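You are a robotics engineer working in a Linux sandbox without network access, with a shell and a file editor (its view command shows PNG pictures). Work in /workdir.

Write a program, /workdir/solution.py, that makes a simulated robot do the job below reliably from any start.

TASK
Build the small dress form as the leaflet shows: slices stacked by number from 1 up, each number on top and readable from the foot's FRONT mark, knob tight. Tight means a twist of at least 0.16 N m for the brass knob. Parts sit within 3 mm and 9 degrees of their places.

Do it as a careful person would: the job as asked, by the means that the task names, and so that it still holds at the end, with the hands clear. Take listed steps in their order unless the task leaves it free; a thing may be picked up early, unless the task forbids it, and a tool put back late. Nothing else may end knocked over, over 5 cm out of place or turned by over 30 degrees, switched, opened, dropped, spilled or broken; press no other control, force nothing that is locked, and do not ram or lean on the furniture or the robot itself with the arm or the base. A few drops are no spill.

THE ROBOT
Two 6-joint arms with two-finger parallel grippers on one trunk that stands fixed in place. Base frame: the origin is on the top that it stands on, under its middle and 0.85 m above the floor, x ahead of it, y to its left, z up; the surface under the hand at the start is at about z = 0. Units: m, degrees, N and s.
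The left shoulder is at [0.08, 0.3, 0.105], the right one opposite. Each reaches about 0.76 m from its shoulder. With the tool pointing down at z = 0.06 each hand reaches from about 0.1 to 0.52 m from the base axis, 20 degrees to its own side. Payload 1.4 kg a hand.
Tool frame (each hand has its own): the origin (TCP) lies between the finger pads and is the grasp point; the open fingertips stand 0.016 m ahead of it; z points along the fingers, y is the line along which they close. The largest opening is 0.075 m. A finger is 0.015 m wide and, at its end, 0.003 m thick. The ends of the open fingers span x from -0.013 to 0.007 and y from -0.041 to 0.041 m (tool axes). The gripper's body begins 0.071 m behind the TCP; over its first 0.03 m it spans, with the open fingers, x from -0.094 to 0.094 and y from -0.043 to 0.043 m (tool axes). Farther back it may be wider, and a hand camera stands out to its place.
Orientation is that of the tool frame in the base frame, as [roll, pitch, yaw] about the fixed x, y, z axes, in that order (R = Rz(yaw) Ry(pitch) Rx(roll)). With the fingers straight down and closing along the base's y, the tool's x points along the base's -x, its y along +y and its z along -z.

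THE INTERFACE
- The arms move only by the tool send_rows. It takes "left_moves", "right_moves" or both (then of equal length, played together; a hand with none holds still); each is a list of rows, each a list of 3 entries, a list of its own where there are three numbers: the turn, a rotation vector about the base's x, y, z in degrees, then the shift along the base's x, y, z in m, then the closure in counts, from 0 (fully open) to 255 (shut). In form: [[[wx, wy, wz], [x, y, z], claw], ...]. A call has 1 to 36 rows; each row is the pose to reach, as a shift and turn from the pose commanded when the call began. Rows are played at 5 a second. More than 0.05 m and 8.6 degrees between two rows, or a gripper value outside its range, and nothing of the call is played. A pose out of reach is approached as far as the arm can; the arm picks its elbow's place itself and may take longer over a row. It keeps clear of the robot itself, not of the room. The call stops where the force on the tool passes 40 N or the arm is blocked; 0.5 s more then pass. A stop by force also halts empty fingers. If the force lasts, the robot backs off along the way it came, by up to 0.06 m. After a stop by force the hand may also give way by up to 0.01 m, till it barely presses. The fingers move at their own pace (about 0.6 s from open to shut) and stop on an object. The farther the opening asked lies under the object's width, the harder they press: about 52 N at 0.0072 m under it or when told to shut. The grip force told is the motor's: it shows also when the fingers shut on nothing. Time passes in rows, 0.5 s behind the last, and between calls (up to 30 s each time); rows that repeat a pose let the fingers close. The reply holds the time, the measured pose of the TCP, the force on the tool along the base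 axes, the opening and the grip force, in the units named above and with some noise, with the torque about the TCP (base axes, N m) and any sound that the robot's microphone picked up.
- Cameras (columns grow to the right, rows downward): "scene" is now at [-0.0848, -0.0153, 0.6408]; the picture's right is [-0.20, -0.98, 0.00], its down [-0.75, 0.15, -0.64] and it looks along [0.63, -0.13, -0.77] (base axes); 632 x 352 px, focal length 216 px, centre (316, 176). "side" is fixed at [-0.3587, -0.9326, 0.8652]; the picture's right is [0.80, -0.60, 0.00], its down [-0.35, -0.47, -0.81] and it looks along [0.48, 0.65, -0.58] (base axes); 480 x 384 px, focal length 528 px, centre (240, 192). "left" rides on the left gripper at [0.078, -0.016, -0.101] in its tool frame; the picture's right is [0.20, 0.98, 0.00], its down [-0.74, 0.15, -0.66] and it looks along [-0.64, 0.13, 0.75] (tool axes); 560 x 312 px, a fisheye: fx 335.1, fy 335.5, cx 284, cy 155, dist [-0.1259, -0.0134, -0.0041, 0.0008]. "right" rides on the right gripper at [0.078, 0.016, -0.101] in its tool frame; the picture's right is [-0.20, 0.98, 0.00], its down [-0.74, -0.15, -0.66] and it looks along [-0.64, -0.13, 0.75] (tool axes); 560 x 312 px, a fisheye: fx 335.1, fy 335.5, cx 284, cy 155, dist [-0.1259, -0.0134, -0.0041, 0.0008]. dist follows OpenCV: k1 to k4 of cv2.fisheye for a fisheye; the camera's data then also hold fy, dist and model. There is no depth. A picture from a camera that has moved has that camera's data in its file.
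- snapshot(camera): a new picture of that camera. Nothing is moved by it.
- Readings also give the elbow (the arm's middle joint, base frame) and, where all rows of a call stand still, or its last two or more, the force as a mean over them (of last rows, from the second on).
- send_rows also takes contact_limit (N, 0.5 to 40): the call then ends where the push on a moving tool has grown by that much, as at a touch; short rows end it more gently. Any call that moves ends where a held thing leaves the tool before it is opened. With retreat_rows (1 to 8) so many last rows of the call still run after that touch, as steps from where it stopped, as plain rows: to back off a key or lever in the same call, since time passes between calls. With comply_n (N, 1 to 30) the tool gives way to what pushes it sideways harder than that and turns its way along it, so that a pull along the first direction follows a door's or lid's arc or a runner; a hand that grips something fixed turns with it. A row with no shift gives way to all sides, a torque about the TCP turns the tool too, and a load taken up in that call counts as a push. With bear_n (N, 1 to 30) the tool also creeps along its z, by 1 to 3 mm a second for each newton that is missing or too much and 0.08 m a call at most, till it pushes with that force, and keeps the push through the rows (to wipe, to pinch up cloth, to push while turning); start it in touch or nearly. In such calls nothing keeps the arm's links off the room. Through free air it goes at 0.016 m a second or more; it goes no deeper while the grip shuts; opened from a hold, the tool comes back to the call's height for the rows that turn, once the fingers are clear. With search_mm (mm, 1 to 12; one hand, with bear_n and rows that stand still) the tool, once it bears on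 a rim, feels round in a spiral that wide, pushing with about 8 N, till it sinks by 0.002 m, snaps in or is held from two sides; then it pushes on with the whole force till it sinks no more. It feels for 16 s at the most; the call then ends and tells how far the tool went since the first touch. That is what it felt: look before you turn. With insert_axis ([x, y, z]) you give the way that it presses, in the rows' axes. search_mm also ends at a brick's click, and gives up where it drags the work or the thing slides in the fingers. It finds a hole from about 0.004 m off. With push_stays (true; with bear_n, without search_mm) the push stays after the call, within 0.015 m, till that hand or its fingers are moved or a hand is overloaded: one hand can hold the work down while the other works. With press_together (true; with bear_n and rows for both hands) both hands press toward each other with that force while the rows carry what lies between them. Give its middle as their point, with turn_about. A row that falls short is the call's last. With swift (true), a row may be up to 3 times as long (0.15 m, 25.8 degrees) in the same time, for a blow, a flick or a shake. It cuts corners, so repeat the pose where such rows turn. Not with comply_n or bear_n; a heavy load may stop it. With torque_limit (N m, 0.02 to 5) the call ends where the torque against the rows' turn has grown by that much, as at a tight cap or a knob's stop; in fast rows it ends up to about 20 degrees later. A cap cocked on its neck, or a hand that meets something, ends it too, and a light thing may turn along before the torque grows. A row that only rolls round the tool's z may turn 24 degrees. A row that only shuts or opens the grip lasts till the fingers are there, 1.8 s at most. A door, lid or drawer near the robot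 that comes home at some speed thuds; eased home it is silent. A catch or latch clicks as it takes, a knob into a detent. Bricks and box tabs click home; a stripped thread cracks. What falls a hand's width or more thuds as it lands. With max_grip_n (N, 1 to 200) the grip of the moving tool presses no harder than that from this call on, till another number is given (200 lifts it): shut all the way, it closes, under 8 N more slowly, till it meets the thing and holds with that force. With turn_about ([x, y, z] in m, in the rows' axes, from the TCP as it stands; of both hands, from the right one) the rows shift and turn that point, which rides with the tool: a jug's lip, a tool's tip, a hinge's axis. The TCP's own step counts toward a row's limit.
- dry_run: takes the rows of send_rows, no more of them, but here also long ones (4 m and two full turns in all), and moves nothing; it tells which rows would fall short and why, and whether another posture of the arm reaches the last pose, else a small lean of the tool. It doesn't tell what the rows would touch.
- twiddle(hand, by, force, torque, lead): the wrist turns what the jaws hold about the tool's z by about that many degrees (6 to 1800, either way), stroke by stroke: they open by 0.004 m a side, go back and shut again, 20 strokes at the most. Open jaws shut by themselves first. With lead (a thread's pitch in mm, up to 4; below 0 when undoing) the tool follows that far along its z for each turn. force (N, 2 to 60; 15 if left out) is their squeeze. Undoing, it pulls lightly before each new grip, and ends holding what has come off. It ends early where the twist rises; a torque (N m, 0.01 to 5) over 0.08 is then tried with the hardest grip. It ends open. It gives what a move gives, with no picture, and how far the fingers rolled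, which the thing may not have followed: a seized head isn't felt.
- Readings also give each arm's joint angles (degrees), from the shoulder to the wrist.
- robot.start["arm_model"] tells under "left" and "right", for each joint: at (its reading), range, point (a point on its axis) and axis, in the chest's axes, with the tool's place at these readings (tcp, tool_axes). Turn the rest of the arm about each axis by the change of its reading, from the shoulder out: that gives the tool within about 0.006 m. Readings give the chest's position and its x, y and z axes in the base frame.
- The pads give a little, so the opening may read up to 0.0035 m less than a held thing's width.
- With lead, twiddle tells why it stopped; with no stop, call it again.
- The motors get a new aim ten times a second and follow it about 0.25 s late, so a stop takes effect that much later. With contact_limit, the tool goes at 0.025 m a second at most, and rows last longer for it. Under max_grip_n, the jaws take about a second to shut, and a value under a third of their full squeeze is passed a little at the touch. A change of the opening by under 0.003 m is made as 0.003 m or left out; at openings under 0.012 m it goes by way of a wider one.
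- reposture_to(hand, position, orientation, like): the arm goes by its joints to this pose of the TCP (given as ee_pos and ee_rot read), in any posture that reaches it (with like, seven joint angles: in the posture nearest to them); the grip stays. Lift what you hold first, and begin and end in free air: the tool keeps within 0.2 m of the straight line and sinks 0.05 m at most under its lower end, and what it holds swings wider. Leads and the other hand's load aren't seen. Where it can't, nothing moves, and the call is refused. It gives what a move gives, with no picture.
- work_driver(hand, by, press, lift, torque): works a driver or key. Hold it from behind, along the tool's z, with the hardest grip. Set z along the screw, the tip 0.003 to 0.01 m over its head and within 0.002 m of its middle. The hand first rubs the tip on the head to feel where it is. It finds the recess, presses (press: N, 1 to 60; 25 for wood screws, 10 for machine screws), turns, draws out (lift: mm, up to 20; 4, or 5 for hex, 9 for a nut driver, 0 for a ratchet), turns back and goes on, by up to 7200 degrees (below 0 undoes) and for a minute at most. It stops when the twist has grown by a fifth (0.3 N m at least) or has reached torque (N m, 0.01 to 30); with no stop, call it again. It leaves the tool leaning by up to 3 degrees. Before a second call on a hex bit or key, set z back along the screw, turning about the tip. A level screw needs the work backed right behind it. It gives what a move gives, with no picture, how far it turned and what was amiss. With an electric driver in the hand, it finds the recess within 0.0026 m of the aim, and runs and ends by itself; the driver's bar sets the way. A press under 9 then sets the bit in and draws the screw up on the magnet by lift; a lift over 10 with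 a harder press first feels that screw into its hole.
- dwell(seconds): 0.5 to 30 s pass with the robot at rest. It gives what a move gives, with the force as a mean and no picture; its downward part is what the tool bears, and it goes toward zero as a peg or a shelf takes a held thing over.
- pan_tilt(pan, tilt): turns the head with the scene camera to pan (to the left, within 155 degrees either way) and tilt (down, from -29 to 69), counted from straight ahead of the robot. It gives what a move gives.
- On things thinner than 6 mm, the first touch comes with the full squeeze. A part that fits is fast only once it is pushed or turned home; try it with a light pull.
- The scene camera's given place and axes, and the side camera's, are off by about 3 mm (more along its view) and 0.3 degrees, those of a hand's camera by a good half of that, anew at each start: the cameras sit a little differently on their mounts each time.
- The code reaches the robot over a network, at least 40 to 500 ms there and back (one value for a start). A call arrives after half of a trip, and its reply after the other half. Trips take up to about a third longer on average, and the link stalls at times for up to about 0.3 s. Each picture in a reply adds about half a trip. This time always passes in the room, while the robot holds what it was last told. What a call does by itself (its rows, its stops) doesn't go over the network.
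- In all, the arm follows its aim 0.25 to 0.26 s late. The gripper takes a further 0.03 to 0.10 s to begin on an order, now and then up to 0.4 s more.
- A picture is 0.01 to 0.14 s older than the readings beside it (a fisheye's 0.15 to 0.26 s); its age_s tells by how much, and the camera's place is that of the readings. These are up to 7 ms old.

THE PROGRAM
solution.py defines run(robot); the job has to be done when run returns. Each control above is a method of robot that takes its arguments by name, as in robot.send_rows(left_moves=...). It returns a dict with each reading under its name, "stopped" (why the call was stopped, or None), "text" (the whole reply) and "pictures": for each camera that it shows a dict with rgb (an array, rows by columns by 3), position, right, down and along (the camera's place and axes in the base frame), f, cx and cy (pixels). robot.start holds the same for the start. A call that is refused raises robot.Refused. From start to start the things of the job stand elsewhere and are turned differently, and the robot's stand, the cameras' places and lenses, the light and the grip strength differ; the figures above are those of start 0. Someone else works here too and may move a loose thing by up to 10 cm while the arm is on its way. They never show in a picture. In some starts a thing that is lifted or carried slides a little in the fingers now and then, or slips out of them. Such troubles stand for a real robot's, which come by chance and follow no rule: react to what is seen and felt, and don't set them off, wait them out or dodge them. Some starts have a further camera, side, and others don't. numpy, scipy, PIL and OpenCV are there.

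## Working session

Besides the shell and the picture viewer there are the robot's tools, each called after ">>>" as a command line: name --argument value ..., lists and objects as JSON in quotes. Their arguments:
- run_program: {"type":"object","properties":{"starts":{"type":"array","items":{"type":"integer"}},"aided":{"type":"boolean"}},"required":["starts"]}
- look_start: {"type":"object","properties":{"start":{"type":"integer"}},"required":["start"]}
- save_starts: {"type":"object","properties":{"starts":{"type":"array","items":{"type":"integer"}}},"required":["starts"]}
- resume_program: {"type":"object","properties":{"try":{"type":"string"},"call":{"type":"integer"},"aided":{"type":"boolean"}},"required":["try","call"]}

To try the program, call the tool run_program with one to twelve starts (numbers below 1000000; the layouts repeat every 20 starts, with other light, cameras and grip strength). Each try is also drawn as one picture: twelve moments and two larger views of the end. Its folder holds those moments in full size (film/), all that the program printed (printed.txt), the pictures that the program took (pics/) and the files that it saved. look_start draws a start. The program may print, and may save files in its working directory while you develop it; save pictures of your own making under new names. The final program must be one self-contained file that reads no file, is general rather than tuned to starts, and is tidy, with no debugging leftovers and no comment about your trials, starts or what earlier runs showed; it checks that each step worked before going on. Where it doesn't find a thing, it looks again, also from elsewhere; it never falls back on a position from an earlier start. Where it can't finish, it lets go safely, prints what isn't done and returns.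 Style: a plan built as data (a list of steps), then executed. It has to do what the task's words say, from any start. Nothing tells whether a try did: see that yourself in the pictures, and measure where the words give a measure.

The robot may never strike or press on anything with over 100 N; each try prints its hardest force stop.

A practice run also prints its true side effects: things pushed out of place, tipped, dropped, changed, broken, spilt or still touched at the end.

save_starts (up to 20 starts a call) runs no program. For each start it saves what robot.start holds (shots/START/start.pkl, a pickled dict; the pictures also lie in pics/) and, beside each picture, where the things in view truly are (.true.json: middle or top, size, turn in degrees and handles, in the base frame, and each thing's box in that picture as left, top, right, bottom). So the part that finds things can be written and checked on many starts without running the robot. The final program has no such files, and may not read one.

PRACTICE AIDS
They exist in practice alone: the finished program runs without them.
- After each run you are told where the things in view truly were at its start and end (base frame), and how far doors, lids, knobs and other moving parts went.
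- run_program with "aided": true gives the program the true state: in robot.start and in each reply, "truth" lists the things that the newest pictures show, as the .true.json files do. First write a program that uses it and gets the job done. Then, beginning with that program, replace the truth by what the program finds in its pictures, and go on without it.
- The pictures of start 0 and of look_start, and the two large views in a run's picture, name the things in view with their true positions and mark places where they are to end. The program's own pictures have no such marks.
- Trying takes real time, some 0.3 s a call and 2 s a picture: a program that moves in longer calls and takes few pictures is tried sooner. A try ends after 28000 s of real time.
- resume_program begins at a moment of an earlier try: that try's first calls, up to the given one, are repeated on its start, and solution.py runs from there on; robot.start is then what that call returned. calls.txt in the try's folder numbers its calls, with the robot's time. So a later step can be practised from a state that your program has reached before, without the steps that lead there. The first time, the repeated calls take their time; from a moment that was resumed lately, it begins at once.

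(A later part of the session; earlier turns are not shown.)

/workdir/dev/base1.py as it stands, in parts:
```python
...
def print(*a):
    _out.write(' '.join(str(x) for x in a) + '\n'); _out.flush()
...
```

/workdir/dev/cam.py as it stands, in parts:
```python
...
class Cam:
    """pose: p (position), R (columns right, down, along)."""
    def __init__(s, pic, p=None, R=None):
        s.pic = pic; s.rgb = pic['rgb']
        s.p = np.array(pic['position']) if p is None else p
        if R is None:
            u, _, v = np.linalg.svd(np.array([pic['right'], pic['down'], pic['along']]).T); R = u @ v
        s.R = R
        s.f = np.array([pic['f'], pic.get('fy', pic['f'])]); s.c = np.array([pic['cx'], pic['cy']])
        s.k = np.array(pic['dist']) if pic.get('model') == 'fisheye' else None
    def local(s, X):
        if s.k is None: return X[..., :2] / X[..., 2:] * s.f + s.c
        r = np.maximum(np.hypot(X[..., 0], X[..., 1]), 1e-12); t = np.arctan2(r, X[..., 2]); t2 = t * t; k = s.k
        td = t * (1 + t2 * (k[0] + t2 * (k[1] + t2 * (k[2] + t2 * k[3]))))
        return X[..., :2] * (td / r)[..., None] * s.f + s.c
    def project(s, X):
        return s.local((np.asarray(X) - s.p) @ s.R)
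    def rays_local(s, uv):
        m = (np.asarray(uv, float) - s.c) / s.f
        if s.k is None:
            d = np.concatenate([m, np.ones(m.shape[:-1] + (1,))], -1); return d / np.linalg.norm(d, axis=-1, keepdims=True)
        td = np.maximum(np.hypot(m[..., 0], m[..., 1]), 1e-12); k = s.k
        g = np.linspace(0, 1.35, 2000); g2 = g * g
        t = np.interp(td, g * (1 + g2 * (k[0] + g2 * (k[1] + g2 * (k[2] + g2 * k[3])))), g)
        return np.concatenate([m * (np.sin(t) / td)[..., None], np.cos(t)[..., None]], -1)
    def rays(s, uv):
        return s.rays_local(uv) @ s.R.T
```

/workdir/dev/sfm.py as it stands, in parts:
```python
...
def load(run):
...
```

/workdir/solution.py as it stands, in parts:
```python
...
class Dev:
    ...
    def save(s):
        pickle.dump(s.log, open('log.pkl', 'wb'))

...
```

```bash
mkdir -p /workdir/src && cd /workdir && cat > src/10_geometry.py <<'EOF'
import cv2
import numpy as np
from scipy import sparse
from scipy.optimize import linear_sum_assignment
from scipy.spatial.transform import Rotation

UP = np.array([0.0, 0.0, 1.0])


# ---------------------------------------------------------------- geometry

def skew(v):
    """Cross-product matrices of one or many vectors."""
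    k = np.zeros(np.shape(v)[:-1] + (3, 3))
    k[..., 0, 1], k[..., 0, 2], k[..., 1, 2] = -v[..., 2], v[..., 1], -v[..., 0]
    return k - np.swapaxes(k, -1, -2)


def turn(vector):
    """Rotation matrix of a rotation vector in radians."""
    return cv2.Rodrigues(np.asarray(vector, float))[0]


def rotvec(matrix):
    return Rotation.from_matrix(matrix).as_rotvec()


def yawed(degrees):
    return turn(np.radians(degrees) * UP)


def yaw_of(matrix):
    return np.degrees(np.arctan2(matrix[1, 0], matrix[0, 0]))


def wrap(degrees, period=360.0):
    return (degrees + period / 2) % period - period / 2


def tool(heading, lean):
    """Tool axes for fingers that lean from straight down toward a heading and close level."""
    return yawed(heading) @ turn([0, -np.radians(lean), 0]) @ np.diag([-1.0, 1.0, -1.0])


def unit(v):
    return v / np.linalg.norm(v, axis=-1, keepdims=True)


class View:
    """A picture with its lens and the camera's place (p) and axes (columns of R)."""

    def __init__(self, picture):
        self.rgb = picture["rgb"]
        self.p = np.array(picture["position"], float)
        axes = np.array([picture["right"], picture["down"], picture["along"]]).T
        self.R = Rotation.from_matrix(axes).as_matrix()
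        self.f = np.array([picture["f"], picture.get("fy", picture["f"])])
        self.centre = np.array([picture["cx"], picture["cy"]])
        self.dist = np.array(picture["dist"]) if picture.get("model") == "fisheye" else None

    def bend(self, angle):
        if self.dist is None:
            return np.tan(np.minimum(angle, 1.5))
        return angle * np.polyval(np.r_[self.dist[::-1], 1.0], angle * angle)

    def project(self, points):
        local = (points - self.p) @ self.R
        side = np.maximum(np.hypot(local[..., 0], local[..., 1]), 1e-12)
        angle = np.minimum(np.arctan2(side, local[..., 2]), 1.35)
        return local[..., :2] * (self.bend(angle) / side)[..., None] * self.f + self.centre

    def rays(self, pixels):
        """Unit rays through pixels, in the camera's own axes."""
        flat = (pixels - self.centre) / self.f
        radius = np.maximum(np.hypot(flat[..., 0], flat[..., 1]), 1e-12)
        angles = np.linspace(0, 1.35, 2000)
        angle = np.interp(radius, self.bend(angles), angles)
        return np.concatenate([flat * (np.sin(angle) / radius)[..., None], np.cos(angle)[..., None]], -1)


EOF
cat > src/20_arm.py <<'EOF'
# ---------------------------------------------------------------- the arms

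JOINTS = [0, 1, 3, 4, 5, 6]
FRICTION = np.array([0.48, 1.05, 1.05, 1.15, 1.0, 0.85])     # degrees that a joint trails its aim
PLAY = np.array([0.17, 0.057, 0.017, 0.02, 0.11, 0.074])     # degrees that a link trails its motor
SAG = np.array([0.0, 0.05, 0.08, 0.15, 0.45, 0.0])           # degrees per N m of weight
STIFFNESS = np.radians([80.0, 80.0, 80.0, 10.0, 10.0, 10.0])  # N m per degree
ROCKING = np.array([1, -1, 1, -1, 1, 1]) * FRICTION
OPEN = 0.075


class Arm:
    """One arm: its kinematics, its calibration and moves given as true poses of the tool."""

    def __init__(self, bot, name):
        self.bot, self.name = bot, name
        start = bot.reading
        model, chest = start["arm_model"][name], np.array(start["chest position"])
        self.zero = np.array(model["at"])[JOINTS]
        self.limits = np.array(model["range"])[JOINTS]
        self.points = np.array(model["point"])[JOINTS] + chest
        self.axes = unit(np.array(model["axis"])[JOINTS])
        self.tcp = np.array(model["tcp"]) + chest
        self.tool_axes = Rotation.from_matrix(np.array(model["tool_axes"]).T).as_matrix()
        self.side = np.sign(self.points[0, 1])
        p, R = self.read_pose()
        camera = View(start["pictures"][name])
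        self.mount = R.T @ (camera.p - p), R.T @ camera.R
        self.errors = np.zeros(12)      # joint offsets (degrees), camera shift (mm) and turn (degrees)
        self.claw = 0
        self.rebase()

    def chain(self, q):
        """Tool pose, joint axes and points on them at joint angles q."""
        R, t, axes, points = np.eye(3), np.zeros(3), [], []
        for axis, point, angle in zip(self.axes, self.points, np.radians(q - self.zero)):
            axes.append(R @ axis)
            points.append(R @ point + t)
            step = turn(axis * angle)
            t, R = t + R @ (point - step @ point), R @ step
        return R @ self.tcp + t, R @ self.tool_axes, np.array(axes), np.array(points)

    def forward(self, q):
        return self.chain(q)[:2]

    def solve(self, p, R, q=None):
        """Joint angles of a tool pose, or None where there are none."""
        if q is None:
            reach = p - 0.17 * R[:, 2] - self.points[0]
            q = np.array([np.degrees(np.arctan2(reach[1], reach[0])) * self.axes[0, 2], 5, 90, 55, 90, 0.0])
            q[5] = self.axes[0, 2] * -wrap(yaw_of(R @ self.forward(q)[1].T))
        for _ in range(60):
            at, turned, axes, points = self.chain(q)
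            error = np.r_[p - at, 0.2 * rotvec(R @ turned.T)]
            if np.abs(error).max() < 2e-6:
                return q
            jacobian = np.vstack([np.cross(axes, at - points).T, 0.2 * axes.T])
            step = np.degrees(np.linalg.solve(jacobian.T @ jacobian + 1e-6 * np.eye(6), jacobian.T @ error))
            q = q + step * min(1.0, 20.0 / np.abs(step).max())
        return None

    def room(self, q):
        """Degrees left to the nearest joint limit."""
        if q is None:
            return -np.inf
        q = q - self.errors[:6]
        return min((q - self.limits[:, 0]).min(), (self.limits[:, 1] - q).min())

    def sag(self, q):
        p, R, axes, points = self.chain(q)
        masses = [(1, 1.3, (points[1] + points[2]) / 2), (2, 0.9, (points[2] + points[3]) / 2),
                  (3, 0.45, points[4]), (5, 0.9, p - R @ [0.044, 0, 0.1])]
        torque = np.zeros(6)
        for joint, mass, centre in masses:
            torque += (np.arange(6) <= joint) * (axes * np.cross(centre - points, -9.81 * mass * UP)).sum(1)
        return SAG * torque

    def read_pose(self):
        reading = self.bot.reading
        return (np.array(reading[self.name + "_ee_pos"]),
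                Rotation.from_euler("xyz", reading[self.name + "_ee_rot"], degrees=True).as_matrix())

    def motors(self):
        rough = np.array(self.bot.reading[self.name + "_joint angles"])[JOINTS]
        fine = self.solve(*self.read_pose(), rough)
        return fine if fine is not None and np.abs(fine - rough).max() < 0.6 else rough

    def links(self):
        """Joint angles behind the gears, without the offsets."""
        q = self.motors()
        return q + self.sag(q) - PLAY * np.clip((self.command - q) / FRICTION, -1, 1)

    def joints(self):
        return self.links() + self.errors[:6]

    def pose(self):
        return self.forward(self.joints())

    def camera(self, links, errors):
        p, R = self.forward(links + errors[:6])
        return p + R @ (self.mount[0] + errors[6:9] * 1e-3), R @ turn(np.radians(errors[9:])) @ self.mount[1]

    def width(self):
        return self.bot.reading[self.name + "_gripper_width"]

    def rebase(self):
        """Take the arm's present posture as its aim, as the robot does after a stop."""
        self.command = self.motors()
        self.aim = self.joints()

    def play(self, aims, extras=None, **options):
        """Send true joint aims, each with an extra in degrees; False if the robot stopped."""
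        commands = [q - self.errors[:6] - self.sag(q) for q in aims]
        if extras is not None:
            commands = [q + extra for q, extra in zip(commands, extras)]
        rows, last = [], self.command
        for q in commands:
            q = np.clip(q, self.limits[:, 0] + 0.2, self.limits[:, 1] - 0.2)
            (p0, R0), (p1, R1) = self.forward(last), self.forward(q)
            count = int(max(np.linalg.norm(p1 - p0) / 0.045, np.degrees(np.linalg.norm(rotvec(R1 @ R0.T))) / 8)) + 1
            rows += [last + (q - last) * (i + 1) / count for i in range(count)]
            last = q
        for first in range(0, len(rows), 36):
            p0, R0 = self.forward(self.command)
            batch = rows[first:first + 36]
            moves = [[np.degrees(rotvec(R @ R0.T)).tolist(), (p - p0).tolist(), self.claw]
                     for p, R in map(self.forward, batch)]
            self.command = batch[-1]
            if self.bot.call("send_rows", **{self.name + "_moves": moves}, **options)["stopped"]:
                self.rebase()
                return False
        self.aim = aims[-1]
        return True

    def line(self, p, R, step, start=None):
        """Joint aims along a straight line of the tool, step metres a row."""
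        q = self.aim if start is None else start
        p0, R0 = self.forward(q)
        spin = rotvec(R @ R0.T)
        count = int(max(np.linalg.norm(p - p0) / step, np.linalg.norm(spin) * 0.22 / step)) + 1
        aims = []
        for share in np.arange(1, count + 1) / count:
            q = self.solve(p0 + (p - p0) * share, turn(spin * share) @ R0, q)
            if q is None:
                raise Trouble("the %s hand cannot reach" % self.name)
            aims.append(q)
        return aims

    def follow(self, aims, settle=False, **options):
        """Run through aims, leading each joint by its friction; settle rocks the friction out at the end."""
        lead, extras, last = np.zeros(6), [], self.aim
        for q in aims:
            lead = np.clip(lead + (q - last) * 6, -FRICTION, FRICTION)
            extras.append(lead)
            last = q
        aims, extras = aims + [last] * 2, extras + [0.85 * lead, 0.7 * lead]
        if settle:
            rocking = [(-1) ** (i // 2) * size * ROCKING for i, size in enumerate(np.linspace(1.3, 0.55, 18))]
            extras += rocking + [np.zeros(6)]
            aims += [last] * (len(rocking) + 1)
        return self.play(aims, extras, **options)

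    def move(self, p, R, step=0.03, **options):
        return self.follow(self.line(p, R, step), **options)

    def grip(self, width, rows=3, **options):
        """Open or shut the fingers where the hand is."""
        self.claw = int(round(255 * (1 - min(width, OPEN) / OPEN)))
        still = [[[0, 0, 0], [0, 0, 0], self.claw]] * rows
        if self.bot.call("send_rows", **{self.name + "_moves": still}, **options)["stopped"]:
            self.rebase()
        return self.width()

    def look(self):
        view = View(self.bot.call("snapshot", camera=self.name)["pictures"][self.name])
        view.arm, view.links, view.width = self, self.links(), self.width()
        view.p, view.R = self.camera(view.links, self.errors)
        return view


class Trouble(Exception):
    """A step did not work."""


class Bot:
    """The robot with its latest readings."""

    def __init__(self, robot):
        self.robot, self.reading = robot, robot.start
        self.left, self.right = Arm(self, "left"), Arm(self, "right")

    def call(self, control, **arguments):
        reply = getattr(self.robot, control)(**arguments)
        if "left_ee_pos" in reply:
            self.reading = reply
        return reply


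EOF
cat > dev/t3.py <<'EOF'
exec(open('src/10_geometry.py').read()+open('src/20_arm.py').read())
import pickle
np.set_printoptions(precision=1,suppress=True,linewidth=200)
class Rb: start=pickle.load(open('shots/0/start.pkl','rb'))
b=Bot(Rb)
for a in (b.left,b.right):
    print(a.axes[0],a.axes[5])
    for hd in (-170,-110,-90,0,90,110,170): print(a.name,hd,a.solve(np.array([0.3,a.side*0.3,0.05]),tool(hd,5)),a.solve(np.array([0.41,0.03,0.05]),tool(hd,5)))
for hd in (-20,0,20,60,90,110): print(hd,[b.right.solve(np.array([0.39,-0.427,0.14]),tool(hd-40,t)) for t in (60,70)],[b.right.solve(np.array([0.275,-0.03,0.14]),tool(hd,t)) for t in (60,70)])
EOF
python3 dev/t3.py
```

```text
[ 0.  0. -1.] [0. 0. 1.]
left -170 [   1.4   -9.6  130.    64.5   89.  -168.7] [  40.6   36.2   73.3   73.7   86.1 -129.5]
left -110 [   6.8   -6.1  127.    60.3   85.1 -103.2] [ 41.2  42.2  63.3  72.7  85.3 -68.7]
left -90 [  7.   -4.3 125.4  58.4  85.  -83. ] [ 40.5  44.2  59.8  72.7  86.2 -49.4]
left 0 [ -0.    0.5 120.8  53.7  90.   -0. ] [35.4 45.4 57.7 72.8 92.9 35.3]
left 90 [ -7.   -4.3 125.4  58.4  95.   83. ] [ 34.5  36.5  72.7  73.6  94.1 124.6]
left 110 [ -6.9  -6.1 127.   60.3  94.9 103.2] [ 35.5  35.2  74.9  74.1  92.8 145.6]
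left 170 [ -1.4  -9.6 130.   64.5  91.  168.6] [  39.5   34.9   75.3   74.1   87.5 -150.6]
[0. 0. 1.] [-0.  0. -1.]
right -170 [ -1.4  -9.6 130.   64.5  91.  168.7] [  45.3   46.    56.7   81.4   87.1 -144.8]
right -110 [ -6.8  -6.1 127.   60.3  94.9 103.2] [ 41.7  45.6  57.5  81.4  92.4 151.8]
right -90 [ -7.   -4.3 125.4  58.3  95.   83. ] [ 40.7  47.1  54.7  81.5  93.8 130.8]
right 0 [  0.    0.5 120.8  53.7  90.    0. ] [41.  62.8 25.4 88.  93.3 40.9]
right 90 [  7.   -4.3 125.4  58.3  85.  -83. ] [ 45.8  62.   27.1  87.4  86.5 -44.1]
right 110 [   6.9   -6.1  127.    60.3   85.1 -103.2] [ 46.4  57.5  35.8  84.6  85.5 -63.5]
right 170 [   1.4   -9.6  130.    64.5   89.  -168.6] [  46.2   47.9   53.4   81.5   85.8 -123.9]
-20 [array([ -4.5, -10.7, 126. ,  20.2, 135.5,  36. ]), array([ -1. , -13.1, 135.7,   2.6, 143.6,  29.6])] [array([ 72.2,  13.5,  96.4,  73.9, 149.9,  94.3]), array([ 75.5,  17.6,  96.9,  80.3, 159.3, 105.7])]
0 [array([-11.6, -19.3, 135.1,   7.5, 114.3,  15.1]), array([ -9.3, -22.7, 145.4,  -9.7, 118.7,  11.5])] [array([ 71. ,  -4.2, 117.7,  37.1, 145. ,  55.5]), array([ 74.7,  -5.6, 125.4,  24.3, 155. ,  51.4])]
20 [array([-21.6, -22.1, 137.7,   4.5,  88.6,  -0.8]), array([-21.7, -26.3, 148.1, -11.9,  88.4,  -0.6])] [array([ 66.3, -16.4, 131.6,  14.7, 128.7,  27.6]), array([ 69.6, -19.3, 141.5,  -2.9, 135.7,  21.9])]
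60 [array([-38.1,  -9.5, 124.7,  22.4,  42.7, -38.7]), array([-41.6, -11.8, 134.1,   5.1,  34.2, -32.3])] [array([ 46.9, -23.7, 138.4,   5.9,  78.7,  -6.6]), array([ 45.7, -27.9, 148.8, -10.3,  76.5,  -5. ])]
90 [array([-41.2,  14.5,  95.1,  72.5,  30. , -92.4]), array([ -44.5,   18.3,   95.8,   78. ,   20.5, -102.9])] [array([ 34.6, -12.7, 127.6,  20.6,  44.5, -36. ]), array([ 30.9, -15.2, 137.2,   3.3,  36.3, -29.7])]
110 [array([ -40. ,   32.4,   72.1,  106.1,   35.5, -126. ]), array([ -42.7,   38.8,   69.9,  117.9,   29.9, -140.7])] [array([ 31.2,   1.6, 110.8,  49. ,  31.8, -68.4]), array([ 27.6,   1.6, 116.3,  42.3,  21.3, -68.8])]
```

```bash
cd /workdir; df -h . | tail -1; cat > dev/harness.py <<'EOF'
# ---- development harness (not part of the final program)
import pickle, time, traceback
np.set_printoptions(precision=2, suppress=True, linewidth=220)
_out = open('out.txt', 'w'); LOG = []; TRUTH = {}
def print(*a):
    _out.write(' '.join(str(x) for x in a) + '\n'); _out.flush()
_call = Bot.call
def _logged(self, control, **kw):
    r = _call(self, control, **kw); self.ncalls = getattr(self, 'ncalls', 0) + 1
    if 'truth' in r: TRUTH['now'] = r['truth']
    if r.get('stopped'): print('   !! stop', self.ncalls, r['stopped'])
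    for k in r:
        if k not in self.robot.start and k not in ('taken', 'truth') and 'joints allow' not in k: print('   !! note', self.ncalls, k, ':', str(r[k])[:200])
    LOG.append(('call', self.ncalls, control, {k: v for k, v in r.items() if k not in ('pictures', 'text')}))
    return r
Bot.call = _logged
_look = Arm.look
def _looked(self):
    v = _look(self)
    LOG.append(('view', self.bot.ncalls, self.name, dict(links=v.links, width=v.width, errors=self.errors.copy(), p=v.p, R=v.R, f=v.f, centre=v.centre, dist=v.dist)))
    return v
Arm.look = _looked
def state(arm, tag=''):
    r = arm.bot.reading; p, R = arm.pose(); pa, Ra = arm.forward(arm.aim)
    print(tag, '#%d' % getattr(arm.bot, 'ncalls', 0), 't', r['time'], arm.name, 'at', p * 1e3, 'err', (p - pa) * 1e3, np.degrees(rotvec(R @ Ra.T)), 'F', r[arm.name + '_force'], r[arm.name + '_moment'], 'w', r[arm.name + '_gripper_width'], r[arm.name + '_grasp_force'])
def truth(i, tag=''):
    t = TRUTH['now'][i]; print('   truth', tag, t['name'], t['centre'], t['yaw'], t['tilt']); return np.array(t['centre']), t['yaw']
def guarded(f):
    def run(robot):
        TRUTH['now'] = robot.start.get('truth')
        LOG.append(('start', {k: v for k, v in robot.start.items()}))
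        try: f(robot)
        except Exception: print(traceback.format_exc())
        finally: pickle.dump(LOG, open('log.pkl', 'wb'))
    return run
CAL = {13: ([-1.4, 0.48, 0.17, 3.35, -0.69, -4.16, -1.8, 0.79, 2.12, 0.03, -0.05, 0.11], [1.76, 0.8, -0.87, 0.61, 0.94, -0.05, -1.27, -0.38, -0.45, -0.01, -0.11, 0.03]),
       10: ([1.43, 0.7, -0.87, -1.61, 1.35, 0.84, 1.37, -1.39, -2.31, 0.09, -0.22, 0.1], [-0.37, 0.36, -0.11, -0.02, 1.99, 0.86, 0.75, 1.27, -2.46, 0.04, -0.15, -0.09])}
EOF
cat > dev/show.py <<'EOF'
import sys,glob
from PIL import Image, ImageDraw
# show.py run cols scale first last [crop]
run,cols,scale,a,b=sys.argv[1],int(sys.argv[2]),float(sys.argv[3]),int(sys.argv[4]),int(sys.argv[5])
crop=tuple(map(int,sys.argv[6].split(','))) if len(sys.argv)>6 else (0,0,560,312)
fs=sorted([f for f in glob.glob(run+'/pics/*.png') if not f.split('/')[-1].startswith('000')],key=lambda f:int(f.split('/')[-1].split('_')[0]))
print(len(fs)); fs=fs[a:b]
w,h=int((crop[2]-crop[0])*scale),int((crop[3]-crop[1])*scale)
W=Image.new('RGB',(w*cols,h*((len(fs)+cols-1)//cols)))
for i,f in enumerate(fs):
    im=Image.open(f)
    im=(im.rotate(180).crop(crop) if ('left' in f.split('/')[-1] or 'right' in f.split('/')[-1]) else im).resize((w,h),Image.LANCZOS)
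    ImageDraw.Draw(im).text((3,3),f'{a+i} '+f.split('/')[-1][:-4],fill='red'); W.paste(im,(w*(i%cols),h*(i//cols)))
W.save('tmp/m0.png')
EOF
cat src/10_geometry.py src/20_arm.py dev/harness.py - > solution.py <<'EOF'
@guarded
def run(robot):
    b = Bot(robot); L, R = b.left, b.right
    L.errors[:], R.errors[:] = CAL[13]; L.rebase(); R.rebase()
    foot, fyaw = truth(0); sp, syaw = truth(1); foot[2] = sp[2] = 0
    L.move(np.array([0.33, 0.25, 0.18]), tool(0, 15))
    L.move(foot + [-0.03, 0.09, 0.10], tool(-70, 20), settle=True); state(L); L.look()
    R.move(np.array([0.36, -0.29, 0.17]), tool(0, 15)); state(R)
    R.move(np.array([0.30, -0.33, 0.17]), tool(0, 40)); state(R)
    H = tool(0, 62); g = sp + [-0.008, 0, 0.15]
    R.move(g + [-0.07, 0, 0], H, settle=True); state(R); R.look()
    R.move(g, H, step=0.012, settle=True); state(R); R.look()
    R.grip(0, rows=5); state(R, 'gripped'); R.look(); truth(1)
    R.move(g + [0, 0, 0.07], H, step=0.005); state(R, 'lifted'); R.look(); truth(1)
    R.follow([R.aim], settle=True); state(R, 'settled'); R.look(); truth(1)
    H = tool(fyaw + 180, 62); off = yawed(fyaw + 180) @ [-0.008, 0, 0]
    R.move(np.array([0.33, -0.25, 0.22]), tool(30, 62)); 
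    R.move(foot + off + [0, 0, 0.20], H, settle=True); state(R, 'over'); R.look(); truth(1); L.look()
    for i in range(2):
        e = R.pose()[0] - (foot + off + [0, 0, 0.20])
        R.move(R.forward(R.aim)[0] - e, H, settle=True); state(R, 'over'); R.look(); truth(1); L.look()
    p = R.forward(R.aim)[0]
    for dz in (0.015, 0.025, 0.035, 0.045, 0.055):
        R.move(p - dz * UP, H, step=0.003, settle=True); state(R, 'down'); R.look(); truth(1); truth(0); L.look()
EOF
```

```text
/dev/vda        252G  1.9G   80G   3% /
```

>>> run_program --starts '[13]' --aided true

```text
start 13: the program ran to its end; ended at 92 s after 40 calls; force stops 0; side effects: df spine is still touched; picture: runs/005_start13/film.png
truly, at the start (base frame, m): dress form foot middle [0.274, -0.029, 0.018], turned -84.0 degrees; square spine middle [0.39, -0.427, 0.142], turned -90.0 degrees; thick column middle [0.364, -0.231, 0.023], turned 23.0 degrees; oval hem plate middle [0.305, -0.347, 0.013], turned -90.0 degrees; plywood slice middle [0.305, 0.289, 0.014], turned -90.0 degrees; plywood slice middle [0.222, -0.414, 0.014], turned -90.0 degrees; plywood slice middle [0.388, 0.38, 0.014], turned -90.0 degrees; plywood slice middle [0.222, 0.187, 0.014], turned -90.0 degrees; plywood slice middle [0.222, -0.317, 0.014], turned -90.0 degrees; plywood slice middle [0.222, 0.276, 0.014], turned -90.0 degrees; plywood slice middle [0.305, 0.389, 0.014], turned -90.0 degrees; plywood slice middle [0.305, 0.185, 0.014], turned -90.0 degrees; plywood slice middle [0.222, -0.225, 0.014], turned -90.0 degrees; plywood slice middle [0.388, 0.189, 0.014], turned -90.0 degrees; plywood slice middle [0.305, -0.234, 0.014], turned -90.0 degrees; plywood slice middle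 [0.222, 0.374, 0.014], turned -90.0 degrees
truly, at the end (base frame, m): dress form foot middle [0.274, -0.029, 0.018], turned -84.0 degrees; square spine middle [0.282, -0.02, 0.17], turned 5.0 degrees; thick column middle [0.365, -0.232, 0.023], turned 23.0 degrees; oval hem plate middle [0.305, -0.348, 0.013], turned -90.0 degrees; plywood slice middle [0.305, 0.289, 0.014], turned -90.0 degrees; plywood slice middle [0.222, -0.415, 0.014], turned -90.0 degrees; plywood slice middle [0.388, 0.38, 0.014], turned -90.0 degrees; plywood slice middle [0.222, 0.187, 0.014], turned -90.0 degrees; plywood slice middle [0.223, -0.318, 0.014], turned -90.0 degrees; plywood slice middle [0.222, 0.276, 0.014], turned -90.0 degrees; plywood slice middle [0.305, 0.389, 0.014], turned -90.0 degrees; plywood slice middle [0.305, 0.185, 0.014], turned -90.0 degrees; plywood slice middle [0.223, -0.225, 0.014], turned -90.0 degrees; plywood slice middle [0.388, 0.189, 0.014], turned -90.0 degrees; plywood slice middle [0.306, -0.235, 0.014], turned -90.0 degrees; plywood slice middle [0.222, 0.374, 0.014], turned -90.0 degrees
```

```bash
cd /workdir && ls -la . src dev runs && cat src/10_geometry.py src/20_arm.py dev/harness.py
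```

```text
.:
total 52
drwxr-xr-x  9 agent agent  4096 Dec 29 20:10 .
drwxr-xr-x 22 root  root   4096 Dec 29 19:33 ..
drwxr-xr-x  2 agent agent  4096 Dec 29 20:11 dev
drwxr-xr-x  2 agent agent  4096 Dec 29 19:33 pics
drwxr-xr-x  8 agent agent  4096 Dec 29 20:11 runs
drwxr-xr-x 22 agent agent  4096 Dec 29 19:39 shots
-rw-r--r--  1 agent agent 15219 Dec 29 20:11 solution.py
drwxr-xr-x  2 agent agent  4096 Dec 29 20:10 src
drwxr-xr-x  3 agent agent  4096 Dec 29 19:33 start0
drwxr-xr-x  2 agent agent  4096 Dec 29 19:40 tmp

dev:
total 68
drwxr-xr-x 2 agent agent 4096 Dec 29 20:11 .
drwxr-xr-x 9 agent agent 4096 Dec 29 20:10 ..
-rw-r--r-- 1 agent agent 1892 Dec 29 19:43 base0.py
-rw-r--r-- 1 agent agent 2579 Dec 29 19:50 base1.py
-rw-r--r-- 1 agent agent 1559 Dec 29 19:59 cam.py
-rw-r--r-- 1 agent agent 1686 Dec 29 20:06 cloud.py
-rw-r--r-- 1 agent agent 2539 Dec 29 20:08 fit2.py
-rw-r--r-- 1 agent agent 2541 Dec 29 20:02 fitmodel.py
-rw-r--r-- 1 agent agent 2269 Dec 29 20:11 harness.py
-rw-r--r-- 1 agent agent 1976 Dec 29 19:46 kin.py
-rw-r--r-- 1 agent agent 1673 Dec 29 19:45 kin0.py
-rw-r--r-- 1 agent agent 5361 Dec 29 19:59 sfm.py
-rw-r--r-- 1 agent agent  881 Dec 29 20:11 show.py
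-rw-r--r-- 1 agent agent  466 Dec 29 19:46 t1.py
-rw-r--r-- 1 agent agent 1155 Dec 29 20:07 t2.py
-rw-r--r-- 1 agent agent  625 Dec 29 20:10 t3.py

runs:
total 32
drwxr-xr-x 8 agent agent 4096 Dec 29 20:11 .
drwxr-xr-x 9 agent agent 4096 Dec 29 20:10 ..
drwxr-xr-x 4 agent agent 4096 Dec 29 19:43 002_start0
drwxr-xr-x 4 agent agent 4096 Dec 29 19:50 003_start13
drwxr-xr-x 4 agent agent 4096 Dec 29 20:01 004_start10
drwxr-xr-x 4 agent agent 4096 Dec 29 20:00 004_start13
drwxr-xr-x 4 agent agent 4096 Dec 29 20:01 004_start8
drwxr-xr-x 4 agent agent 4096 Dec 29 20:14 005_start13

src:
total 24
drwxr-xr-x 2 agent agent 4096 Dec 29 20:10 .
drwxr-xr-x 9 agent agent 4096 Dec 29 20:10 ..
-rw-r--r-- 1 agent agent 2733 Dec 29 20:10 10_geometry.py
-rw-r--r-- 1 agent agent 8743 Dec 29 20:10 20_arm.py
import cv2
import numpy as np
from scipy import sparse
from scipy.optimize import linear_sum_assignment
from scipy.spatial.transform import Rotation

UP = np.array([0.0, 0.0, 1.0])


# ---------------------------------------------------------------- geometry

def skew(v):
    """Cross-product matrices of one or many vectors."""
    k = np.zeros(np.shape(v)[:-1] + (3, 3))
    k[..., 0, 1], k[..., 0, 2], k[..., 1, 2] = -v[..., 2], v[..., 1], -v[..., 0]
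    return k - np.swapaxes(k, -1, -2)


def turn(vector):
    """Rotation matrix of a rotation vector in radians."""
    return cv2.Rodrigues(np.asarray(vector, float))[0]


def rotvec(matrix):
    return Rotation.from_matrix(matrix).as_rotvec()


def yawed(degrees):
    return turn(np.radians(degrees) * UP)


def yaw_of(matrix):
    return np.degrees(np.arctan2(matrix[1, 0], matrix[0, 0]))


def wrap(degrees, period=360.0):
    return (degrees + period / 2) % period - period / 2


def tool(heading, lean):
    """Tool axes for fingers that lean from straight down toward a heading and close level."""
    return yawed(heading) @ turn([0, -np.radians(lean), 0]) @ np.diag([-1.0, 1.0, -1.0])


def unit(v):
    return v / np.linalg.norm(v, axis=-1, keepdims=True)


class View:
    """A picture with its lens and the camera's place (p) and axes (columns of R)."""

    def __init__(self, picture):
        self.rgb = picture["rgb"]
        self.p = np.array(picture["position"], float)
        axes = np.array([picture["right"], picture["down"], picture["along"]]).T
        self.R = Rotation.from_matrix(axes).as_matrix()
        self.f = np.array([picture["f"], picture.get("fy", picture["f"])])
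        self.centre = np.array([picture["cx"], picture["cy"]])
        self.dist = np.array(picture["dist"]) if picture.get("model") == "fisheye" else None

    def bend(self, angle):
        if self.dist is None:
            return np.tan(np.minimum(angle, 1.5))
        return angle * np.polyval(np.r_[self.dist[::-1], 1.0], angle * angle)

    def project(self, points):
        local = (points - self.p) @ self.R
        side = np.maximum(np.hypot(local[..., 0], local[..., 1]), 1e-12)
        angle = np.minimum(np.arctan2(side, local[..., 2]), 1.35)
        return local[..., :2] * (self.bend(angle) / side)[..., None] * self.f + self.centre

    def rays(self, pixels):
        """Unit rays through pixels, in the camera's own axes."""
        flat = (pixels - self.centre) / self.f
        radius = np.maximum(np.hypot(flat[..., 0], flat[..., 1]), 1e-12)
        angles = np.linspace(0, 1.35, 2000)
        angle = np.interp(radius, self.bend(angles), angles)
        return np.concatenate([flat * (np.sin(angle) / radius)[..., None], np.cos(angle)[..., None]], -1)


# ---------------------------------------------------------------- the arms

JOINTS = [0, 1, 3, 4, 5, 6]
FRICTION = np.array([0.48, 1.05, 1.05, 1.15, 1.0, 0.85])     # degrees that a joint trails its aim
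PLAY = np.array([0.17, 0.057, 0.017, 0.02, 0.11, 0.074])     # degrees that a link trails its motor
SAG = np.array([0.0, 0.05, 0.08, 0.15, 0.45, 0.0])           # degrees per N m of weight
STIFFNESS = np.radians([80.0, 80.0, 80.0, 10.0, 10.0, 10.0])  # N m per degree
ROCKING = np.array([1, -1, 1, -1, 1, 1]) * FRICTION
OPEN = 0.075


class Arm:
    """One arm: its kinematics, its calibration and moves given as true poses of the tool."""

    def __init__(self, bot, name):
        self.bot, self.name = bot, name
        start = bot.reading
        model, chest = start["arm_model"][name], np.array(start["chest position"])
        self.zero = np.array(model["at"])[JOINTS]
        self.limits = np.array(model["range"])[JOINTS]
        self.points = np.array(model["point"])[JOINTS] + chest
        self.axes = unit(np.array(model["axis"])[JOINTS])
        self.tcp = np.array(model["tcp"]) + chest
        self.tool_axes = Rotation.from_matrix(np.array(model["tool_axes"]).T).as_matrix()
        self.side = np.sign(self.points[0, 1])
        p, R = self.read_pose()
        camera = View(start["pictures"][name])
        self.mount = R.T @ (camera.p - p), R.T @ camera.R
        self.errors = np.zeros(12)      # joint offsets (degrees), camera shift (mm) and turn (degrees)
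        self.claw = 0
        self.rebase()

    def chain(self, q):
        """Tool pose, joint axes and points on them at joint angles q."""
        R, t, axes, points = np.eye(3), np.zeros(3), [], []
        for axis, point, angle in zip(self.axes, self.points, np.radians(q - self.zero)):
            axes.append(R @ axis)
            points.append(R @ point + t)
            step = turn(axis * angle)
            t, R = t + R @ (point - step @ point), R @ step
        return R @ self.tcp + t, R @ self.tool_axes, np.array(axes), np.array(points)

    def forward(self, q):
        return self.chain(q)[:2]

    def solve(self, p, R, q=None):
        """Joint angles of a tool pose, or None where there are none."""
        if q is None:
            reach = p - 0.17 * R[:, 2] - self.points[0]
            q = np.array([np.degrees(np.arctan2(reach[1], reach[0])) * self.axes[0, 2], 5, 90, 55, 90, 0.0])
            q[5] = self.axes[0, 2] * -wrap(yaw_of(R @ self.forward(q)[1].T))
        for _ in range(60):
            at, turned, axes, points = self.chain(q)
            error = np.r_[p - at, 0.2 * rotvec(R @ turned.T)]
            if np.abs(error).max() < 2e-6:
                return q
            jacobian = np.vstack([np.cross(axes, at - points).T, 0.2 * axes.T])
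            step = np.degrees(np.linalg.solve(jacobian.T @ jacobian + 1e-6 * np.eye(6), jacobian.T @ error))
            q = q + step * min(1.0, 20.0 / np.abs(step).max())
        return None

    def room(self, q):
        """Degrees left to the nearest joint limit."""
        if q is None:
            return -np.inf
        q = q - self.errors[:6]
        return min((q - self.limits[:, 0]).min(), (self.limits[:, 1] - q).min())

    def sag(self, q):
        p, R, axes, points = self.chain(q)
        masses = [(1, 1.3, (points[1] + points[2]) / 2), (2, 0.9, (points[2] + points[3]) / 2),
                  (3, 0.45, points[4]), (5, 0.9, p - R @ [0.044, 0, 0.1])]
        torque = np.zeros(6)
        for joint, mass, centre in masses:
            torque += (np.arange(6) <= joint) * (axes * np.cross(centre - points, -9.81 * mass * UP)).sum(1)
        return SAG * torque

    def read_pose(self):
        reading = self.bot.reading
        return (np.array(reading[self.name + "_ee_pos"]),
                Rotation.from_euler("xyz", reading[self.name + "_ee_rot"], degrees=True).as_matrix())

    def motors(self):
        rough = np.array(self.bot.reading[self.name + "_joint angles"])[JOINTS]
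        fine = self.solve(*self.read_pose(), rough)
        return fine if fine is not None and np.abs(fine - rough).max() < 0.6 else rough

    def links(self):
        """Joint angles behind the gears, without the offsets."""
        q = self.motors()
        return q + self.sag(q) - PLAY * np.clip((self.command - q) / FRICTION, -1, 1)

    def joints(self):
        return self.links() + self.errors[:6]

    def pose(self):
        return self.forward(self.joints())

    def camera(self, links, errors):
        p, R = self.forward(links + errors[:6])
        return p + R @ (self.mount[0] + errors[6:9] * 1e-3), R @ turn(np.radians(errors[9:])) @ self.mount[1]

    def width(self):
        return self.bot.reading[self.name + "_gripper_width"]

    def rebase(self):
        """Take the arm's present posture as its aim, as the robot does after a stop."""
        self.command = self.motors()
        self.aim = self.joints()

    def play(self, aims, extras=None, **options):
        """Send true joint aims, each with an extra in degrees; False if the robot stopped."""
        commands = [q - self.errors[:6] - self.sag(q) for q in aims]
        if extras is not None:
            commands = [q + extra for q, extra in zip(commands, extras)]
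        rows, last = [], self.command
        for q in commands:
            q = np.clip(q, self.limits[:, 0] + 0.2, self.limits[:, 1] - 0.2)
            (p0, R0), (p1, R1) = self.forward(last), self.forward(q)
            count = int(max(np.linalg.norm(p1 - p0) / 0.045, np.degrees(np.linalg.norm(rotvec(R1 @ R0.T))) / 8)) + 1
            rows += [last + (q - last) * (i + 1) / count for i in range(count)]
            last = q
        for first in range(0, len(rows), 36):
            p0, R0 = self.forward(self.command)
            batch = rows[first:first + 36]
            moves = [[np.degrees(rotvec(R @ R0.T)).tolist(), (p - p0).tolist(), self.claw]
                     for p, R in map(self.forward, batch)]
            self.command = batch[-1]
            if self.bot.call("send_rows", **{self.name + "_moves": moves}, **options)["stopped"]:
                self.rebase()
                return False
        self.aim = aims[-1]
        return True

    def line(self, p, R, step, start=None):
        """Joint aims along a straight line of the tool, step metres a row."""
        q = self.aim if start is None else start
        p0, R0 = self.forward(q)
        spin = rotvec(R @ R0.T)
        count = int(max(np.linalg.norm(p - p0) / step, np.linalg.norm(spin) * 0.22 / step)) + 1
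        aims = []
        for share in np.arange(1, count + 1) / count:
            q = self.solve(p0 + (p - p0) * share, turn(spin * share) @ R0, q)
            if q is None:
                raise Trouble("the %s hand cannot reach" % self.name)
            aims.append(q)
        return aims

    def follow(self, aims, settle=False, **options):
        """Run through aims, leading each joint by its friction; settle rocks the friction out at the end."""
        lead, extras, last = np.zeros(6), [], self.aim
        for q in aims:
            lead = np.clip(lead + (q - last) * 6, -FRICTION, FRICTION)
            extras.append(lead)
            last = q
        aims, extras = aims + [last] * 2, extras + [0.85 * lead, 0.7 * lead]
        if settle:
            rocking = [(-1) ** (i // 2) * size * ROCKING for i, size in enumerate(np.linspace(1.3, 0.55, 18))]
            extras += rocking + [np.zeros(6)]
            aims += [last] * (len(rocking) + 1)
        return self.play(aims, extras, **options)

    def move(self, p, R, step=0.03, **options):
        return self.follow(self.line(p, R, step), **options)

    def grip(self, width, rows=3, **options):
        """Open or shut the fingers where the hand is."""
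        self.claw = int(round(255 * (1 - min(width, OPEN) / OPEN)))
        still = [[[0, 0, 0], [0, 0, 0], self.claw]] * rows
        if self.bot.call("send_rows", **{self.name + "_moves": still}, **options)["stopped"]:
            self.rebase()
        return self.width()

    def look(self):
        view = View(self.bot.call("snapshot", camera=self.name)["pictures"][self.name])
        view.arm, view.links, view.width = self, self.links(), self.width()
        view.p, view.R = self.camera(view.links, self.errors)
        return view


class Trouble(Exception):
    """A step did not work."""


class Bot:
    """The robot with its latest readings."""

    def __init__(self, robot):
        self.robot, self.reading = robot, robot.start
        self.left, self.right = Arm(self, "left"), Arm(self, "right")

    def call(self, control, **arguments):
        reply = getattr(self.robot, control)(**arguments)
        if "left_ee_pos" in reply:
            self.reading = reply
        return reply


# ---- development harness (not part of the final program)
import pickle, time, traceback
np.set_printoptions(precision=2, suppress=True, linewidth=220)
_out = open('out.txt', 'w'); LOG = []; TRUTH = {}
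def print(*a):
    _out.write(' '.join(str(x) for x in a) + '\n'); _out.flush()
_call = Bot.call
def _logged(self, control, **kw):
    r = _call(self, control, **kw); self.ncalls = getattr(self, 'ncalls', 0) + 1
    if 'truth' in r: TRUTH['now'] = r['truth']
    if r.get('stopped'): print('   !! stop', self.ncalls, r['stopped'])
    for k in r:
        if k not in self.robot.start and k not in ('taken', 'truth') and 'joints allow' not in k: print('   !! note', self.ncalls, k, ':', str(r[k])[:200])
    LOG.append(('call', self.ncalls, control, {k: v for k, v in r.items() if k not in ('pictures', 'text')}))
    return r
Bot.call = _logged
_look = Arm.look
def _looked(self):
    v = _look(self)
    LOG.append(('view', self.bot.ncalls, self.name, dict(links=v.links, width=v.width, errors=self.errors.copy(), p=v.p, R=v.R, f=v.f, centre=v.centre, dist=v.dist)))
    return v
Arm.look = _looked
def state(arm, tag=''):
    r = arm.bot.reading; p, R = arm.pose(); pa, Ra = arm.forward(arm.aim)
    print(tag, '#%d' % getattr(arm.bot, 'ncalls', 0), 't', r['time'], arm.name, 'at', p * 1e3, 'err', (p - pa) * 1e3, np.degrees(rotvec(R @ Ra.T)), 'F', r[arm.name + '_force'], r[arm.name + '_moment'], 'w', r[arm.name + '_gripper_width'], r[arm.name + '_grasp_force'])
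def truth(i, tag=''):
    t = TRUTH['now'][i]; print('   truth', tag, t['name'], t['centre'], t['yaw'], t['tilt']); return np.array(t['centre']), t['yaw']
def guarded(f):
    def run(robot):
        TRUTH['now'] = robot.start.get('truth')
        LOG.append(('start', {k: v for k, v in robot.start.items()}))
        try: f(robot)
        except Exception: print(traceback.format_exc())
        finally: pickle.dump(LOG, open('log.pkl', 'wb'))
    return run
CAL = {13: ([-1.4, 0.48, 0.17, 3.35, -0.69, -4.16, -1.8, 0.79, 2.12, 0.03, -0.05, 0.11], [1.76, 0.8, -0.87, 0.61, 0.94, -0.05, -1.27, -0.38, -0.45, -0.01, -0.11, 0.03]),
       10: ([1.43, 0.7, -0.87, -1.61, 1.35, 0.84, 1.37, -1.39, -2.31, 0.09, -0.22, 0.1], [-0.37, 0.36, -0.11, -0.02, 1.99, 0.86, 0.75, 1.27, -2.46, 0.04, -0.15, -0.09])}
```

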